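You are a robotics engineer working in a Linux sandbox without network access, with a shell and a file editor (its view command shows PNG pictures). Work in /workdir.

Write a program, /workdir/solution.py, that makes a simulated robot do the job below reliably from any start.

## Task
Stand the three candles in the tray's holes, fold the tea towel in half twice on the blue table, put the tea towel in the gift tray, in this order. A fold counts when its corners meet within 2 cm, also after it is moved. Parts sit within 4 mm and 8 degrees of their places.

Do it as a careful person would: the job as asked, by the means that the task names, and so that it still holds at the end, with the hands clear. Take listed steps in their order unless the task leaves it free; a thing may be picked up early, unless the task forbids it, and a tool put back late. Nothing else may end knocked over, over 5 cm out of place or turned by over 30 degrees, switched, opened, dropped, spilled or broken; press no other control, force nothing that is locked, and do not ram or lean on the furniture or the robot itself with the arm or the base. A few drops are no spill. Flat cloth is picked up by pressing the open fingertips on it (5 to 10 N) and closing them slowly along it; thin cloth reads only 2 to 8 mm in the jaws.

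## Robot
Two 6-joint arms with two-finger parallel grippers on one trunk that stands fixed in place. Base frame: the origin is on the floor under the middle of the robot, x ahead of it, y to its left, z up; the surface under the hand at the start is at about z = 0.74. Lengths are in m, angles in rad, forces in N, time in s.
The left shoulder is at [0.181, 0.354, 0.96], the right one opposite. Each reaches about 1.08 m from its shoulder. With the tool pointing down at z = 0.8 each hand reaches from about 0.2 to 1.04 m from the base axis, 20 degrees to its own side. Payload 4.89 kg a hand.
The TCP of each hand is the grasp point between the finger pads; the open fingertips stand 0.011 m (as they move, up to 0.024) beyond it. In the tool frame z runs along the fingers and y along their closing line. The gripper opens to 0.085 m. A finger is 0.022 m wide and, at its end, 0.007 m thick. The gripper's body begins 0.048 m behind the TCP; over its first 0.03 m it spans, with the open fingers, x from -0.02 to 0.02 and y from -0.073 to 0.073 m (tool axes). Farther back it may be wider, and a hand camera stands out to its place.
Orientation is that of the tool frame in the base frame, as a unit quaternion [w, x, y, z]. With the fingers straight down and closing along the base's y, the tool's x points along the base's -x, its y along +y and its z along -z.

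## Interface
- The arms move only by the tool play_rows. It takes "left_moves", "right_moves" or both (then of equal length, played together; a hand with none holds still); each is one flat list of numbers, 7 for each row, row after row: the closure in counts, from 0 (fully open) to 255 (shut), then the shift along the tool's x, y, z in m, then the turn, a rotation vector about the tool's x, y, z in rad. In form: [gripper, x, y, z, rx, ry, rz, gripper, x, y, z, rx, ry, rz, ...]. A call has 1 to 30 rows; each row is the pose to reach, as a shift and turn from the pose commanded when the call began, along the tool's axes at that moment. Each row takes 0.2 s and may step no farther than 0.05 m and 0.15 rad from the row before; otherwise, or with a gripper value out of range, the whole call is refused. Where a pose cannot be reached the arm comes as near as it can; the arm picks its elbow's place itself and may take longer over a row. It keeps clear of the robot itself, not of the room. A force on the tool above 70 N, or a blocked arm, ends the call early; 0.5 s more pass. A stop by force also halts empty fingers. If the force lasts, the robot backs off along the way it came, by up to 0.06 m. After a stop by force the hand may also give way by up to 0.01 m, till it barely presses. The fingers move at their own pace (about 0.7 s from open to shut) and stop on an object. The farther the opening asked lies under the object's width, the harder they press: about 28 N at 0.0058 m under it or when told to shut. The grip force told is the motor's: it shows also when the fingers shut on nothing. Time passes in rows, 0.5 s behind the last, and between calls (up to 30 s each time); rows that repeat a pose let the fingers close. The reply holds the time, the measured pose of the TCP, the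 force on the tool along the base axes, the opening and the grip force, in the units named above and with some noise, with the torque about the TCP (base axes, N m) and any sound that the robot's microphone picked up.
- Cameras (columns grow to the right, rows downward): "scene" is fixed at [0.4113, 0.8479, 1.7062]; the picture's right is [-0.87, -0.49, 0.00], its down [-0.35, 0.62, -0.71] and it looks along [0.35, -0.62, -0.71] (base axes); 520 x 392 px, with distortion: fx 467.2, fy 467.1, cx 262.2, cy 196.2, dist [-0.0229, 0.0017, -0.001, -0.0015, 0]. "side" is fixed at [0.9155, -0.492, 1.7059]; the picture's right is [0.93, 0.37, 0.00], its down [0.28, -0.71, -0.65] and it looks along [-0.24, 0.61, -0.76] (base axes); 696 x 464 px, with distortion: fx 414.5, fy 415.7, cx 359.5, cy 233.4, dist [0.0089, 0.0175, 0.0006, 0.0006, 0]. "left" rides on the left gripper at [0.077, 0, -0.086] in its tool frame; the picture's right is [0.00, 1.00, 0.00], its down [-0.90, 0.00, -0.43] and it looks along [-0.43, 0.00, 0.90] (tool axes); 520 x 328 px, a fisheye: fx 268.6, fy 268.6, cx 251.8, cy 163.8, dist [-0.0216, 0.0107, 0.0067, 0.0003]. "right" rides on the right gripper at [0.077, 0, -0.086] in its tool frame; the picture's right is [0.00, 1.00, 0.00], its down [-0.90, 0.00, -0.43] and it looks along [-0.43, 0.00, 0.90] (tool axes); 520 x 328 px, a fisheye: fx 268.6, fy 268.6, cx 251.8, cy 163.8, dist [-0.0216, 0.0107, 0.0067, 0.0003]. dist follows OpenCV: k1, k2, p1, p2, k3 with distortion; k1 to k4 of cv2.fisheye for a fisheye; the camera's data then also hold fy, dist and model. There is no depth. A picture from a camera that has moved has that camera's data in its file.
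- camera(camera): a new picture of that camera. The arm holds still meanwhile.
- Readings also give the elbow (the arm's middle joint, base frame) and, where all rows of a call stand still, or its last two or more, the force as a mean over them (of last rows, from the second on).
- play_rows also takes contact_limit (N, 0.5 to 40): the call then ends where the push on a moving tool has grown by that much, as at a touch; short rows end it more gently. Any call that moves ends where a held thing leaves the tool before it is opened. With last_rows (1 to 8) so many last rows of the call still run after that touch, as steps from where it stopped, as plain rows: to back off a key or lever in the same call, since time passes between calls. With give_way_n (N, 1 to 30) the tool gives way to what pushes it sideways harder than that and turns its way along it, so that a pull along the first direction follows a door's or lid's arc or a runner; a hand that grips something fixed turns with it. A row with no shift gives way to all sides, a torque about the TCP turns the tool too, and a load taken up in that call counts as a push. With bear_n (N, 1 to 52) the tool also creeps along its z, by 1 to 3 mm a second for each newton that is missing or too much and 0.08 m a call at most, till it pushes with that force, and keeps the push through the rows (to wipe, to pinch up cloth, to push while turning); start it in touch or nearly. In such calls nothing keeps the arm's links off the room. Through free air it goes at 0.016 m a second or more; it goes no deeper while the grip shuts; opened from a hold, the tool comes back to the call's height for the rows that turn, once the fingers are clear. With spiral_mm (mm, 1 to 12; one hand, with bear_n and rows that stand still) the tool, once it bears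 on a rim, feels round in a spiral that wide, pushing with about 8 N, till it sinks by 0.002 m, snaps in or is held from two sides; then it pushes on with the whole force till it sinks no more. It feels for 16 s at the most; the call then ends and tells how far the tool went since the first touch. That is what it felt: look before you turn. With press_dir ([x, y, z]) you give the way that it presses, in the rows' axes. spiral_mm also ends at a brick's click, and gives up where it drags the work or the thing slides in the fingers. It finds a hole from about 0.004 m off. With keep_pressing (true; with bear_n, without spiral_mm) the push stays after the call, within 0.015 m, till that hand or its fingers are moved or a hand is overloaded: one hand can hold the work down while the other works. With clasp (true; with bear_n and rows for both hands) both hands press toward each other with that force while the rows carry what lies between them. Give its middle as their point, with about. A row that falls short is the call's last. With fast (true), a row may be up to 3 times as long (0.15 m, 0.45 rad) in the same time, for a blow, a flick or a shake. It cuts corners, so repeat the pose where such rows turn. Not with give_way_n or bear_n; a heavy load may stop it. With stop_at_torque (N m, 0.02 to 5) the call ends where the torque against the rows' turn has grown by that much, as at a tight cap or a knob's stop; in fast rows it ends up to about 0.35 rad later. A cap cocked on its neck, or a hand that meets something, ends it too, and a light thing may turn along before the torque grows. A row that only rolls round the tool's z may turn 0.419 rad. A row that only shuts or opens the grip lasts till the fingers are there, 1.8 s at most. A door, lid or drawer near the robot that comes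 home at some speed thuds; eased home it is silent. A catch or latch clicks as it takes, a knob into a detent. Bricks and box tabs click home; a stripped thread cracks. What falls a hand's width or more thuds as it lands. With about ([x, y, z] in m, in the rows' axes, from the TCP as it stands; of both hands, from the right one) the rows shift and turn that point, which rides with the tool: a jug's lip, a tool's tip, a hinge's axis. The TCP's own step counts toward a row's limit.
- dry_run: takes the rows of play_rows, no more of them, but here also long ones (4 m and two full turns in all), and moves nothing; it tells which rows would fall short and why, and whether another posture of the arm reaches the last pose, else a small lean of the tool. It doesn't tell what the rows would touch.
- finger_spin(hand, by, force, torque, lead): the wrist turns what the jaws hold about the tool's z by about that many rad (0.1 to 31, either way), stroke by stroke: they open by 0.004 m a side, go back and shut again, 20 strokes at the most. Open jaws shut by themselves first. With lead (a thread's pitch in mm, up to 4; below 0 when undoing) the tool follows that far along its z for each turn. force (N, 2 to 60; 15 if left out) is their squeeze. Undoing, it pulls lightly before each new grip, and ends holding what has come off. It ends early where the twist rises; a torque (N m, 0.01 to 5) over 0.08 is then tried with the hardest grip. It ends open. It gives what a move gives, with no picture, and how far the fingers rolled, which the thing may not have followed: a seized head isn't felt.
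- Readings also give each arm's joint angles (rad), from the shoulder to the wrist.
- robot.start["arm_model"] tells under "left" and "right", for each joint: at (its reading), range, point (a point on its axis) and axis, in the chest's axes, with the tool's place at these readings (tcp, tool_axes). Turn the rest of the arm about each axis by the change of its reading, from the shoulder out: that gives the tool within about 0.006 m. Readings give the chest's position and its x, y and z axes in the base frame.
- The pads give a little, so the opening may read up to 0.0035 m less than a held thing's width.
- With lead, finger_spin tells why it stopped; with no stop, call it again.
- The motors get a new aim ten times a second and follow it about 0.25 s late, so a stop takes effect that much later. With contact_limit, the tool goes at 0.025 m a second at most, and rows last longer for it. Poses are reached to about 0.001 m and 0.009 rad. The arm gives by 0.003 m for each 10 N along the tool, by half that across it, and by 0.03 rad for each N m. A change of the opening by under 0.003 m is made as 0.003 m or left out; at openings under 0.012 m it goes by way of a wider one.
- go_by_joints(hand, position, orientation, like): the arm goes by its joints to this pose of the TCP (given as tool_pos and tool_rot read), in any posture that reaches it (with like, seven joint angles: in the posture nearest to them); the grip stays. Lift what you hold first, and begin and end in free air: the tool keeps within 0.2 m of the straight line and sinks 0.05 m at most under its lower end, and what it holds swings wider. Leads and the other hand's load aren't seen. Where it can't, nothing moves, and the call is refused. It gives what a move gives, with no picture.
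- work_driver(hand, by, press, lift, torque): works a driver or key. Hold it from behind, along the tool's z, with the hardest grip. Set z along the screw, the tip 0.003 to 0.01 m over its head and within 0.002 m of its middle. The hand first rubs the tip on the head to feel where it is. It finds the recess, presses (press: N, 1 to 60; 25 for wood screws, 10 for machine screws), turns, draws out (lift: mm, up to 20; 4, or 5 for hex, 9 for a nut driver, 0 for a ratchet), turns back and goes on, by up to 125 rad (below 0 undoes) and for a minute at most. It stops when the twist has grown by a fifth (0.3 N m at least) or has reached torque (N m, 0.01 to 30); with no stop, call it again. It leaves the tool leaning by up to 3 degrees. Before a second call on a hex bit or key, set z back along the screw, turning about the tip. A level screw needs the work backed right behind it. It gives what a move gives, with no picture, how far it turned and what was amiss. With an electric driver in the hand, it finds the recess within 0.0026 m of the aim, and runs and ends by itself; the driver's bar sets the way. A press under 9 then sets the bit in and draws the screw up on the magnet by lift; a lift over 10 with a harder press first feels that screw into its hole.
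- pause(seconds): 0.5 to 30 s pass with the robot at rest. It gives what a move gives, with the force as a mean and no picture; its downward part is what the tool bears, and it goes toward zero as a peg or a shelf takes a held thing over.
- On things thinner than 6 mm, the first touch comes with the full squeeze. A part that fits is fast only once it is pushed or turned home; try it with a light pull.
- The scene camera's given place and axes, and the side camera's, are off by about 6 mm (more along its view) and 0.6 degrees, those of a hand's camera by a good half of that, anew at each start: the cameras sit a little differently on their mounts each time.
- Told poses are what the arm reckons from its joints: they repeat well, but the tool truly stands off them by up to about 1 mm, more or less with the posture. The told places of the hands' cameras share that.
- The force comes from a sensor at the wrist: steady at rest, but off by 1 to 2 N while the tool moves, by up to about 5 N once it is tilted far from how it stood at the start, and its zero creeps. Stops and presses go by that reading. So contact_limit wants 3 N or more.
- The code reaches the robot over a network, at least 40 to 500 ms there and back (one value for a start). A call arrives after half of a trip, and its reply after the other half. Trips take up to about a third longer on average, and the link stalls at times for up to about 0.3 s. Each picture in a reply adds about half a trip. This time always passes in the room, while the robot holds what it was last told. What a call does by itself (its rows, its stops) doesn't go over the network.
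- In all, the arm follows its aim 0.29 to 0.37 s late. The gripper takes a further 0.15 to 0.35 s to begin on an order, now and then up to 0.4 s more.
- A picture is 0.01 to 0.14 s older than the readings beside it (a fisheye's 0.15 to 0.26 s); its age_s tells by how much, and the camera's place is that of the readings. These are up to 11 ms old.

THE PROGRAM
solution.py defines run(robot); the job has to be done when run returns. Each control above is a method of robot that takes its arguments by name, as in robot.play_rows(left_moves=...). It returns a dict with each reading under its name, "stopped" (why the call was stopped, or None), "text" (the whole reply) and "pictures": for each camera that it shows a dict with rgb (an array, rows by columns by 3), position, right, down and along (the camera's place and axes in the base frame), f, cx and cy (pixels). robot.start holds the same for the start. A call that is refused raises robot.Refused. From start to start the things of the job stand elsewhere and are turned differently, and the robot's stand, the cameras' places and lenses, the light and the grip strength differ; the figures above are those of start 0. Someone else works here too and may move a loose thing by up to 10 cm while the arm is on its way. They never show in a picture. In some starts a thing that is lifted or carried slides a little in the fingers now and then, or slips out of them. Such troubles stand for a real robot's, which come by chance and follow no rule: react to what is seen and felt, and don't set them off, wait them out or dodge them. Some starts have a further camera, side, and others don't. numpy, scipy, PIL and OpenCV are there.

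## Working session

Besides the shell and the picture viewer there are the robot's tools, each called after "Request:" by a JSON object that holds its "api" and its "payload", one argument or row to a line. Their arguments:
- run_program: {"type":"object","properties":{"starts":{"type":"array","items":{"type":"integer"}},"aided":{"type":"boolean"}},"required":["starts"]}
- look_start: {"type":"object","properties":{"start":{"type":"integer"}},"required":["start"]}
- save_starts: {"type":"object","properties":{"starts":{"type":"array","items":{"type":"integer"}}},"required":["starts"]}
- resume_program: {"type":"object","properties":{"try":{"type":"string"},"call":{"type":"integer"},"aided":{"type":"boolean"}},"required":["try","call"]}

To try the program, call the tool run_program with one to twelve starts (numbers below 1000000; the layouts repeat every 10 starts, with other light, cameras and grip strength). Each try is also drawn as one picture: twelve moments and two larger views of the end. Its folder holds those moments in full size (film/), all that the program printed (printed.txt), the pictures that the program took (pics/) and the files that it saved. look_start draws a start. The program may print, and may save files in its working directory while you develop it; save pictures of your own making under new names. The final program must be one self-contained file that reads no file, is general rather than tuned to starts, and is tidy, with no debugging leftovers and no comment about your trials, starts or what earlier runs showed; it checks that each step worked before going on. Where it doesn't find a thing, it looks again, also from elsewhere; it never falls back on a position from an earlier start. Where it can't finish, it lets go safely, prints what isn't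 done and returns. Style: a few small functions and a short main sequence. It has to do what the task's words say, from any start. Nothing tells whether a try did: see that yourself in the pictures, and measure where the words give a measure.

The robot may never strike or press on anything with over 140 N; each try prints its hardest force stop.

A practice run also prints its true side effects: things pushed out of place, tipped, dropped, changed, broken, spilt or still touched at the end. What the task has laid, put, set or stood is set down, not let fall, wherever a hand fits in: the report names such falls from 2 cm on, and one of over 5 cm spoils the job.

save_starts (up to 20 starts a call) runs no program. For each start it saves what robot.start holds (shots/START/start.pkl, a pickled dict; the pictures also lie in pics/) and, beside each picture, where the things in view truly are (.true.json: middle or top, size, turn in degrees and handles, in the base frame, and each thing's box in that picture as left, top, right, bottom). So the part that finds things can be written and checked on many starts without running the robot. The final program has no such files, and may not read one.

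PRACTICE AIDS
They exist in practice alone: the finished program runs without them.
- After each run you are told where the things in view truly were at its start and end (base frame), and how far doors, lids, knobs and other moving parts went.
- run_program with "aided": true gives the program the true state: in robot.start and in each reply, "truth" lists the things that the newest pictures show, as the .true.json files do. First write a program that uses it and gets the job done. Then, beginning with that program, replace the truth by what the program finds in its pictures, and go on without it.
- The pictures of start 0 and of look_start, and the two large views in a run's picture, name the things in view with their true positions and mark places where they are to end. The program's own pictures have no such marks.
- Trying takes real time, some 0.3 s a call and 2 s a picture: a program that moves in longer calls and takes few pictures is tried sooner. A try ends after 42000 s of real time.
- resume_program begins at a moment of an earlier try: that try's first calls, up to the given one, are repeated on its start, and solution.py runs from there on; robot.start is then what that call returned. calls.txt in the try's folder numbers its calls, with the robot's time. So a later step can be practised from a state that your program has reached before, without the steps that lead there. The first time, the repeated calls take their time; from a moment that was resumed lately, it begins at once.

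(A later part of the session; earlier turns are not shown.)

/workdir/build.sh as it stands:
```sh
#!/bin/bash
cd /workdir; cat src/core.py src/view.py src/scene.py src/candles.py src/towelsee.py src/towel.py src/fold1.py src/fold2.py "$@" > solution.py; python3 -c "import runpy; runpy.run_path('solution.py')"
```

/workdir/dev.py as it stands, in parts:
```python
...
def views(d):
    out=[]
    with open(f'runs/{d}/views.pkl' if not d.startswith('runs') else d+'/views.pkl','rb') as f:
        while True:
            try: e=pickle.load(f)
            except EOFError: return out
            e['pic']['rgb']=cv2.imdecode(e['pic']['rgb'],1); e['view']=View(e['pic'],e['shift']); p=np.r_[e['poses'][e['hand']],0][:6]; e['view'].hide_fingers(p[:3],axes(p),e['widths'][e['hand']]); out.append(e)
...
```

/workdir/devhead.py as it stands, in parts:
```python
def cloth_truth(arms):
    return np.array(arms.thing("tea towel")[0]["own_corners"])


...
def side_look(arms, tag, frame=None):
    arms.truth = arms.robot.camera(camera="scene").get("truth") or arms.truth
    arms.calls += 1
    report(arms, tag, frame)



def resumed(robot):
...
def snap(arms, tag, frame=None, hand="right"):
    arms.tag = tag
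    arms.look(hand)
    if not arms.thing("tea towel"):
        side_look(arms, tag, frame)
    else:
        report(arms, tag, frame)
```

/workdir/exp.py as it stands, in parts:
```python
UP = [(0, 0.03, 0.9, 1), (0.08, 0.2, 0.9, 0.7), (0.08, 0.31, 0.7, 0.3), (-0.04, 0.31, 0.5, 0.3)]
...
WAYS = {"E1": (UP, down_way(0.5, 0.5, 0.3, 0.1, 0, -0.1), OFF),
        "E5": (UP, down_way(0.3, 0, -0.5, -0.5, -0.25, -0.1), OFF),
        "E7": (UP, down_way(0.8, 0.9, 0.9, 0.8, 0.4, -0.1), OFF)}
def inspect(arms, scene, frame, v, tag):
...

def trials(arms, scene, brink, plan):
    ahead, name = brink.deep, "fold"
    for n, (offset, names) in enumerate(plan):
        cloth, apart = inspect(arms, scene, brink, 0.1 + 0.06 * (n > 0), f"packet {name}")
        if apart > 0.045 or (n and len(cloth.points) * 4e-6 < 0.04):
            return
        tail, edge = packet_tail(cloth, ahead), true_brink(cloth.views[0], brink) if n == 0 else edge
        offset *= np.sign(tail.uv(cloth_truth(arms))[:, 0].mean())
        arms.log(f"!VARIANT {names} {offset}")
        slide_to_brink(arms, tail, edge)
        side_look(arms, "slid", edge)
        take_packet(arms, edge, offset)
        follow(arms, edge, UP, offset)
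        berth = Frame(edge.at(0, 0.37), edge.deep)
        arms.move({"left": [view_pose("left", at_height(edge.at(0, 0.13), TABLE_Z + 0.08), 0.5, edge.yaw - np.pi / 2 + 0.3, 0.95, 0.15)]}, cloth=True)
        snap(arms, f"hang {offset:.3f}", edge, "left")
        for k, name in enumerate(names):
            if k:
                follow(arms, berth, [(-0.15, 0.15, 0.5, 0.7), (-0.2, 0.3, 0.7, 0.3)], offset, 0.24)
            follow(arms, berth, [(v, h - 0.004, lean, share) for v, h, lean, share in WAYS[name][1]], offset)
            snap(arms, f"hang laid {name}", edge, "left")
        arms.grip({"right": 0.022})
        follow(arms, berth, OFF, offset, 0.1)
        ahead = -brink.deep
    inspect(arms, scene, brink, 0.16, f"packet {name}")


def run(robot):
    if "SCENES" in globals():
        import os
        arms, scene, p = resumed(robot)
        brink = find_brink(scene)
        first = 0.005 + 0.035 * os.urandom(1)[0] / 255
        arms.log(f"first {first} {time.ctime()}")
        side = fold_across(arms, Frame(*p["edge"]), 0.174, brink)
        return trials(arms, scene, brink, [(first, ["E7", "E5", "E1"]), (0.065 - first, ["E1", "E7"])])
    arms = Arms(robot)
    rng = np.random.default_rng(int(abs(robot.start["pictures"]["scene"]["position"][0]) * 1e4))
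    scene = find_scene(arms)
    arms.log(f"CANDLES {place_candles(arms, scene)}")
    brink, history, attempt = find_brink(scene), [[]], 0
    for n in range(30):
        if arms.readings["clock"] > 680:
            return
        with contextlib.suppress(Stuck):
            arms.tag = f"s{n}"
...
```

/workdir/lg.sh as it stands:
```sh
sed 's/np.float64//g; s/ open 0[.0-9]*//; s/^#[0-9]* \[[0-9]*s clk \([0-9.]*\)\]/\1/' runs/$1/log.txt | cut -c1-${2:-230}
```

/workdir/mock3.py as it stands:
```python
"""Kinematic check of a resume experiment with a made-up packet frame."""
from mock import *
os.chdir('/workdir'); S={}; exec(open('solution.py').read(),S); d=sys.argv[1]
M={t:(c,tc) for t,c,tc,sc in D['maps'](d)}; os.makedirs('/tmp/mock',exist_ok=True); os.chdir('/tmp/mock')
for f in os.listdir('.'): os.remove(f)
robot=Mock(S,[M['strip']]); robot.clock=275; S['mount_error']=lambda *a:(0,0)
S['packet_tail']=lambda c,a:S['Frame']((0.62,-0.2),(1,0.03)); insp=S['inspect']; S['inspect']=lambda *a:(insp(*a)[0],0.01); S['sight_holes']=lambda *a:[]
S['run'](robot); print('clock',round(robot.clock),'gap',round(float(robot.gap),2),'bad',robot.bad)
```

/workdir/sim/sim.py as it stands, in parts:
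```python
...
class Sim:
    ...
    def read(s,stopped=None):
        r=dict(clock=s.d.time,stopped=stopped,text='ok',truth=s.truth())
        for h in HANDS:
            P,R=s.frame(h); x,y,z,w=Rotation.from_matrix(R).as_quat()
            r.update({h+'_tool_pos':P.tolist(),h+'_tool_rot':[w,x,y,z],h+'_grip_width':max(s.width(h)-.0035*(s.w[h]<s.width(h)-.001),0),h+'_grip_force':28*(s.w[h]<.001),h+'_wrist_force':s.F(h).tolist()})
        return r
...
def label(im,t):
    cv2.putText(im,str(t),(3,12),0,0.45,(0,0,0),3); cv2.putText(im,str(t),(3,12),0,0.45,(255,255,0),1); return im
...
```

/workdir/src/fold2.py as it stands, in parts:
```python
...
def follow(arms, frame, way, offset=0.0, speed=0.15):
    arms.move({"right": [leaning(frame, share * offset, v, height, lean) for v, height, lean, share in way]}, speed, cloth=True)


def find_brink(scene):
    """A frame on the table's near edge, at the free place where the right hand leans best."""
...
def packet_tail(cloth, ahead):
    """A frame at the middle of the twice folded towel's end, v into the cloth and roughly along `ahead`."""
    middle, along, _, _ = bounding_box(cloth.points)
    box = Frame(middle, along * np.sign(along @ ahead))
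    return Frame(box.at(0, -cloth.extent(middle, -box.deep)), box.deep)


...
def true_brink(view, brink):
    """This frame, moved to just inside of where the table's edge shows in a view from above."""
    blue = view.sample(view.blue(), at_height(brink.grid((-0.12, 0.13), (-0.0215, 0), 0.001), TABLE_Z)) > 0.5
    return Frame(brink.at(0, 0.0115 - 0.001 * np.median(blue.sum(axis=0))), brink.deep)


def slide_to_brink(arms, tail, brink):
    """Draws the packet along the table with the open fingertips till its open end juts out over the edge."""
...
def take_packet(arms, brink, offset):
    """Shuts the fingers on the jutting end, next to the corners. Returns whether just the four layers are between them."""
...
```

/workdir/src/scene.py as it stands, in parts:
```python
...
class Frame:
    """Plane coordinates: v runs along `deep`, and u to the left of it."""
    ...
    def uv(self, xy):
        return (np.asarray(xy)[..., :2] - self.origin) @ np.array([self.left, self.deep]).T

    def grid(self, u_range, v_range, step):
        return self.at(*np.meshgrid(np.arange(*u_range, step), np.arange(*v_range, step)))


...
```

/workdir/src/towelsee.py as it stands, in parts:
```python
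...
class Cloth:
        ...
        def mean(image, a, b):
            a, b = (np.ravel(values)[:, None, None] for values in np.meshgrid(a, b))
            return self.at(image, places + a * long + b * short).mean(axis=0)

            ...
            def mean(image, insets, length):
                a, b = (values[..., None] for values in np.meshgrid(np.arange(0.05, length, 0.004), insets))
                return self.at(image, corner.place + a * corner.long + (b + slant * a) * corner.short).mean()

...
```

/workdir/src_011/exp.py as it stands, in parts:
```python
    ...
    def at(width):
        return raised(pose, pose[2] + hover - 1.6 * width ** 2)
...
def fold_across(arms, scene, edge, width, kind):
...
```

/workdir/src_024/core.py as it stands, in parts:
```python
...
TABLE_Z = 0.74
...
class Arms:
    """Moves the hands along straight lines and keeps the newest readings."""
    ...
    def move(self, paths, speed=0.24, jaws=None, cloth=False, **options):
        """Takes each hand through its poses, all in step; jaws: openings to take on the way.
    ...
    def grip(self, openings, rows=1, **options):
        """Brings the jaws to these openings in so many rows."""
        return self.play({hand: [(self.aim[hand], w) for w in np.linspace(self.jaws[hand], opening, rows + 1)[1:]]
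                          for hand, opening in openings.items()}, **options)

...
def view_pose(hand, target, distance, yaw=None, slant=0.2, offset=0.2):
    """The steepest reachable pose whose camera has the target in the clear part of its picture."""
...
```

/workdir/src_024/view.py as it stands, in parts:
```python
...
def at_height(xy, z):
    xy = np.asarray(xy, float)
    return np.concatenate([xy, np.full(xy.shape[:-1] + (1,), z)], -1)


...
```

Request:
{"api": "resume_program", "payload": {
  "try": "013_start76",
  "call": 122,
  "aided": true
}}

```text
start 76: the program ran to its end; ended at 424 s after 60 calls; force stops 0; side effects: none; picture: runs/028_start76/film.png
truly, at the start (base frame, m): amber candle middle [0.86, 0.249, 0.775], turned -47.0 degrees; amber candle middle [0.982, 0.296, 0.775], turned 72.0 degrees; amber candle middle [0.778, 0.225, 0.775], turned -70.0 degrees; tea towel middle [0.774, -0.097, 0.763], its own corners [[0.892, -0.006, 0.741], [0.829, -0.137, 0.741], [0.655, -0.161, 0.741], [0.755, -0.02, 0.774]], 24% lying open; blue table top [0.93, -0.13, 0.74], turned -90.0 degrees; gift tray top [0.775, -0.465, 0.745], turned -90.0 degrees
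truly, at the end (base frame, m): amber candle middle [0.96, -0.465, 0.78], turned -99.0 degrees; amber candle middle [0.958, -0.391, 0.78], turned 22.0 degrees; amber candle middle [0.959, -0.538, 0.78], turned -119.0 degrees; tea towel middle [0.779, -0.225, 0.744], its own corners [[0.89, -0.313, 0.745], [0.859, -0.335, 0.746], [0.882, -0.329, 0.75], [0.886, -0.321, 0.747]], 27% lying open; blue table top [0.93, -0.13, 0.74], turned -90.0 degrees; gift tray top [0.775, -0.465, 0.745], turned -90.0 degrees; gift tray middle [0.815, -0.465, 0.76], turned -90.0 degrees
```

```bash
cd /workdir; for r in 027 028; do sh lg.sh ${r}_start76 170| cut -c1-150 | grep -v -E "pinched|clasp|lifted"; done; cat > t42.py <<'E'
exec(open('dev2.py').read())
ims=[]
for d in sys.argv[1:]:
  for e in views(d):
    t=e['tag']; r=e['view'].rgb
    if t.startswith('hang'): ims.append(label(cv2.resize(r[20:230,110:405][::-1,::-1],None,fx=1.0,fy=1.0,interpolation=cv2.INTER_CUBIC),t))
    elif t.startswith(('packet','tray')) and 'fold' not in t: ims.append(label(cv2.resize(r[20:230,110:405][::-1,::-1],None,fx=1.0,fy=1.0),t))
grid(ims,5)
E
python3 t42.py 027_start76 028_start76
```

```text
275.6 resumed 013_start76:122
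275.6 first 0.0347843137254902 Wed Dec 30 23:31:03 2026
310.9 == packet fold: [[72, 28, 0], [89, 38, 6], [82, 27, 5], [78, 29, 0]] top 0.76 pairs [6, 7, 11, 13, 15, 21]
310.9 MISFIT 14 box 256 x 184 fill 0.960
310.9 !VARIANT ['E7', 'E5', 'E1'] 0.0347843137254902
320.5 == slid: [[71, -26, 0], [87, -17, 6], [80, -28, 4], [77, -25, 0]] top 0.766 pairs [6, 6, 10, 13, 14, 19]
328.2 TAKEN 0.035 r:[ 0.567 -0.162  0.764 -1.567  0.005  0.908] w=0.0043 F=[-0.  -0.5  0.8]
335.6 == hang 0.035: [[42, -55, 322], [59, -42, 325], [52, -53, 329], [46, -57, 322]] top 1.072 pairs [4, 10, 12, 14, 20, 22]
341.7 == hang laid E7: [[61, 261, 33], [78, 297, 26], [78, 275, 37], [70, 264, 33]] top 0.778 pairs [9, 14, 22, 25, 35, 40]
350.8 == hang laid E5: [[63, 261, 33], [80, 297, 25], [80, 277, 36], [72, 265, 32]] top 0.778 pairs [10, 15, 23, 24, 34, 41]
359.6 == hang laid E1: [[61, 263, 33], [79, 299, 26], [79, 280, 37], [70, 266, 33]] top 0.779 pairs [9, 17, 22, 25, 35, 41]
368.9 == packet E1: [[65, 302, 17], [84, 311, 0], [77, 315, 3], [70, 312, 6]] top 0.775 pairs [8, 9, 15, 16, 23, 27]
368.9 MISFIT 9 box 255 x 181 fill 0.969
368.9 !VARIANT ['E1', 'E7'] -0.030215686274509802
382.6 == slid: [[-108, 38, 18], [-131, 52, 0], [-128, 43, 3], [-118, 35, 7]] top 0.774 pairs [10, 13, 15, 23, 25, 32]
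400.0 TAKEN -0.030 r:[ 0.566 -0.227  0.762 -1.583 -0.009  0.901] w=0.0036 F=[-1.1 -0.2  1.1]
408.3 == hang -0.030: [[-52, 193, 1], [4, -104, 243], [-42, -99, 253], [-28, 207, 4]] top 1.068 pairs [28, 47, 386, 387, 394, 395]
413.4 == hang laid E1: [[-56, 194, 0], [-66, 175, 8], [-130, 242, 0], [-31, 210, 0]] top 0.793 pairs [23, 30, 50, 88, 93, 104]
422.8 == hang laid E7: [[-61, 195, 0], [-27, 76, 25], [-126, 243, 0], [-38, 212, 0]] top 0.797 pairs [29, 81, 93, 126, 139, 196]
432.1 == packet E7: [[-62, 193, 0], [-27, 73, 24], [-126, 244, 0], [-39, 211, 0]] top 0.798 pairs [29, 82, 93, 127, 141, 199]
432.1 MISFIT 117 box 309 x 178 fill 0.745
275.6 resumed 013_start76:122
275.6 first 0.019137254901960787 Wed Dec 30 23:53:57 2026
310.9 == packet fold: [[79, 29, 0], [83, 38, 7], [80, 28, 7], [78, 30, 2]] top 0.755 pairs [2, 6, 7, 10, 11, 12]
310.9 MISFIT 8 box 253 x 182 fill 0.975
310.9 !VARIANT ['E7', 'E5', 'E1'] 0.019137254901960787
320.5 == slid: [[81, -27, -2], [83, -19, 7], [81, -28, 5], [80, -26, 0]] top 0.755 pairs [2, 5, 7, 9, 10, 12]
329.8 TAKEN 0.019 r:[ 0.566 -0.178  0.763 -1.567  0.002  0.905] w=0.0043 F=[ 0.  -0.4  0.9]
337.6 == hang 0.019: [[52, -75, 325], [69, -43, 327], [65, -50, 334], [64, -50, 322]] top 1.075 pairs [10, 11, 12, 28, 30, 36]
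343.6 == hang laid E7: [[66, 266, 45], [76, 301, 24], [74, 293, 38], [74, 289, 35]] top 0.786 pairs [5, 16, 16, 26, 29, 42]
352.7 == hang laid E5: [[74, 273, 45], [75, 305, 21], [73, 298, 39], [74, 294, 36]] top 0.786 pairs [5, 19, 19, 23, 26, 40]
361.6 == hang laid E1: [[78, 288, 36], [77, 303, 22], [76, 294, 38], [76, 291, 36]] top 0.779 pairs [4, 4, 7, 18, 18, 21]
370.6 == packet E1: [[82, 303, 5], [82, 308, 0], [81, 314, 3], [79, 310, 5]] top 0.758 pairs [5, 6, 7, 7, 8, 11]
370.6 MISFIT 9 box 252 x 183 fill 0.975
370.6 !VARIANT ['E1', 'E7'] -0.04586274509803921
384.3 == slid: [[-119, 15, 7], [-136, 20, 0], [-135, 13, 2], [-130, 11, 3]] top 0.761 pairs [5, 7, 11, 12, 17, 19]
392.1 TAKEN -0.046 r:[ 0.568 -0.243  0.764 -1.564  0.008  0.912] w=0.0043 F=[-0.4 -0.4  0.8]
400.3 == hang -0.046: [[-88, -25, 308], [-18, -82, 268], [-69, -83, 293], [-71, -58, 284]] top 1.077 pairs [27, 44, 57, 60, 63, 99]
405.3 == hang laid E1: [[-113, 288, 0], [-133, 265, 11], [-128, 281, 11], [-122, 285, 7]] top 0.784 pairs [8, 12, 17, 20, 23, 32]
414.7 == hang laid E7: [[-114, 301, 5], [-135, 272, 8], [-129, 293, 11], [-122, 294, 10]] top 0.791 pairs [7, 12, 18, 22, 26, 36]
423.8 == packet E7: [[-116, 300, 4], [-138, 269, 5], [-132, 292, 9], [-124, 296, 6]] top 0.768 pairs [9, 9, 19, 24, 30, 38]
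423.8 MISFIT 20 box 253 x 189 fill 0.957
```

View /workdir/pics/m.png

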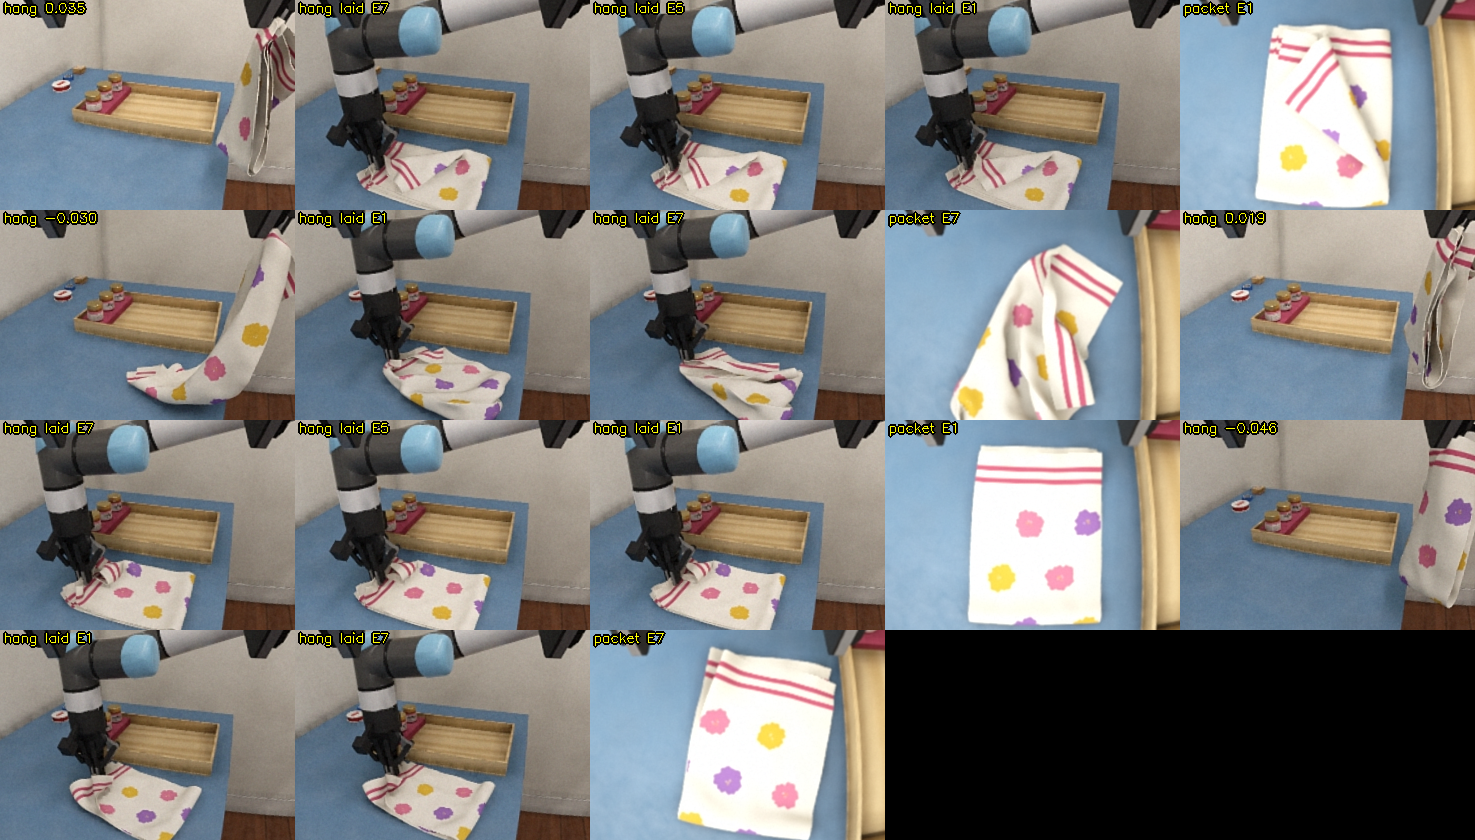

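```bash
cd /workdir; cp exp.py exp_r10.py; python3 - <<'E'
s=open('exp.py').read()
a=s.index('def trials'); b=s.index('    arms = Arms(robot)\n    rng')
s=s[:a]+'''def trials(arms, scene, brink, plan):
    name = "fold"
    for n, (offset, tray) in enumerate(plan):
        cloth, apart = inspect(arms, scene, brink, 0.1 + 0.06 * (n > 0), f"packet {name}")
        if apart > 0.045 or len(cloth.points) * 4e-6 < 0.04:
            return
        if n:
            slide_to_brink(arms, packet_tail(cloth, -brink.deep), Frame(edge.at(0, 0.06), edge.deep))
            cloth, apart = inspect(arms, scene, brink, 0.1, "packet turned")
        tail, edge = packet_tail(cloth, brink.deep), true_brink(cloth.views[0], brink)
        side = np.sign(tail.uv(cloth_truth(arms))[:, 0].mean())
        offset *= side
        name = f"{offset:.3f}"
        slide_to_brink(arms, tail, edge)
        side_look(arms, "slid", edge)
        take_packet(arms, edge, offset)
        follow(arms, edge, UP, offset)
        berth, drop = (scene.tray, 0) if tray else (Frame(edge.at(0, 0.37), edge.deep), 0.004)
        arms.move({"left": [view_pose("left", at_height(edge.at(-0.1 * tray, 0.15), TABLE_Z + 0.08), 0.5, edge.yaw - np.pi / 2 + 0.3, 0.95, 0.15)]}, cloth=True)
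        follow(arms, berth, [(v, h - drop, lean, share) for v, h, lean, share in WAYS["E1"][1]], offset)
        snap(arms, f"hang laid {name}", berth, "left")
        arms.grip({"right": 0.022})
        follow(arms, berth, [(-0.092, 0.015 - drop, -0.1, 0.3)], -0.085 * side, 0.1)
        snap(arms, f"hang half {name}", berth, "left")
        follow(arms, berth, [(-0.088, 0.015 - drop, -0.1, 1), (-0.085, 0.03, -0.05, 1), (-0.085, 0.1, 0, 1)], -0.085 * side, 0.1)
    inspect(arms, scene, scene.tray, -0.21, f"tray {name}")


def run(robot):
    if "SCENES" in globals():
        arms, scene, p = resumed(robot)
        brink = find_brink(scene)
        side = fold_across(arms, Frame(*p["edge"]), 0.174, brink)
        return trials(arms, scene, brink, [(0.045, False), (0.035, True)])
'''+s[b:]
open('exp.py','w').write(s)
E
./build.sh scenes.py devhead.py exp.py; python3 mock3.py 013_start76 | tail -5
```

```text
clock 386 gap 0.2 bad 0
```

Request:
{"api": "resume_program", "payload": {
  "try": "013_start76",
  "call": 122,
  "aided": true
}}

```text
start 76: the program ran to its end; ended at 356 s after 35 calls; force stops 0; side effects: none; picture: runs/029_start76/film.png
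truly, at the start (base frame, m): amber candle middle [0.86, 0.249, 0.775], turned -47.0 degrees; amber candle middle [0.982, 0.296, 0.775], turned 72.0 degrees; amber candle middle [0.778, 0.225, 0.775], turned -70.0 degrees; tea towel middle [0.774, -0.097, 0.763], its own corners [[0.892, -0.006, 0.741], [0.829, -0.137, 0.741], [0.655, -0.161, 0.741], [0.755, -0.02, 0.774]], 24% lying open; blue table top [0.93, -0.13, 0.74], turned -90.0 degrees; gift tray top [0.775, -0.465, 0.745], turned -90.0 degrees
truly, at the end (base frame, m): amber candle middle [0.96, -0.465, 0.78], turned -99.0 degrees; amber candle middle [0.958, -0.391, 0.78], turned 22.0 degrees; amber candle middle [0.959, -0.538, 0.78], turned -119.0 degrees; tea towel middle [0.777, -0.225, 0.745], its own corners [[0.913, -0.252, 0.753], [0.918, -0.196, 0.741], [0.921, -0.203, 0.743], [0.919, -0.234, 0.745]], 26% lying open; blue table top [0.93, -0.13, 0.74], turned -90.0 degrees; gift tray top [0.775, -0.465, 0.745], turned -90.0 degrees; gift tray middle [0.815, -0.465, 0.76], turned -90.0 degrees
```

```bash
cd /workdir; for r in 029; do sh lg.sh ${r}_start76 170| cut -c1-150 | grep -v -E "pinched|clasp|lifted"; done; sed -i 's/fx=1.0,fy=1.0/fx=1.5,fy=1.5/g' t42.py; python3 t42.py 029_start76
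```

```text
275.6 resumed 013_start76:122
312.3 == packet fold: [[78, 30, 0], [84, 39, 7], [80, 28, 6], [79, 31, 2]] top 0.755 pairs [2, 5, 7, 11, 12, 13]
312.3 MISFIT 11 box 255 x 182 fill 0.975
322.1 == slid: [[81, -24, 0], [86, -17, 7], [83, -26, 5], [81, -23, 1]] top 0.754 pairs [1, 5, 6, 10, 10, 11]
329.8 TAKEN 0.045 r:[ 0.567 -0.153  0.764 -1.572 -0.002  0.906] w=0.0041 F=[-0.6 -0.6  0.2]
342.6 == hang laid 0.045: [[70, -110, 33], [82, -81, 29], [81, -93, 37], [79, -101, 36]] top 0.778 pairs [8, 13, 14, 21, 21, 32]
346.3 == hang half 0.045: [[4, -93, 60], [24, -61, 34], [24, -63, 41], [24, -67, 43]] top 0.801 pairs [4, 7, 11, 37, 41, 46]
355.4 == packet 0.045: [[-55, 323, 12], [1, 328, 0], [-6, 331, 2], [-37, 329, 4]] top 0.768 pairs [8, 21, 31, 38, 51, 57]
355.4 MISFIT 30 box 265 x 184 fill 0.875
```

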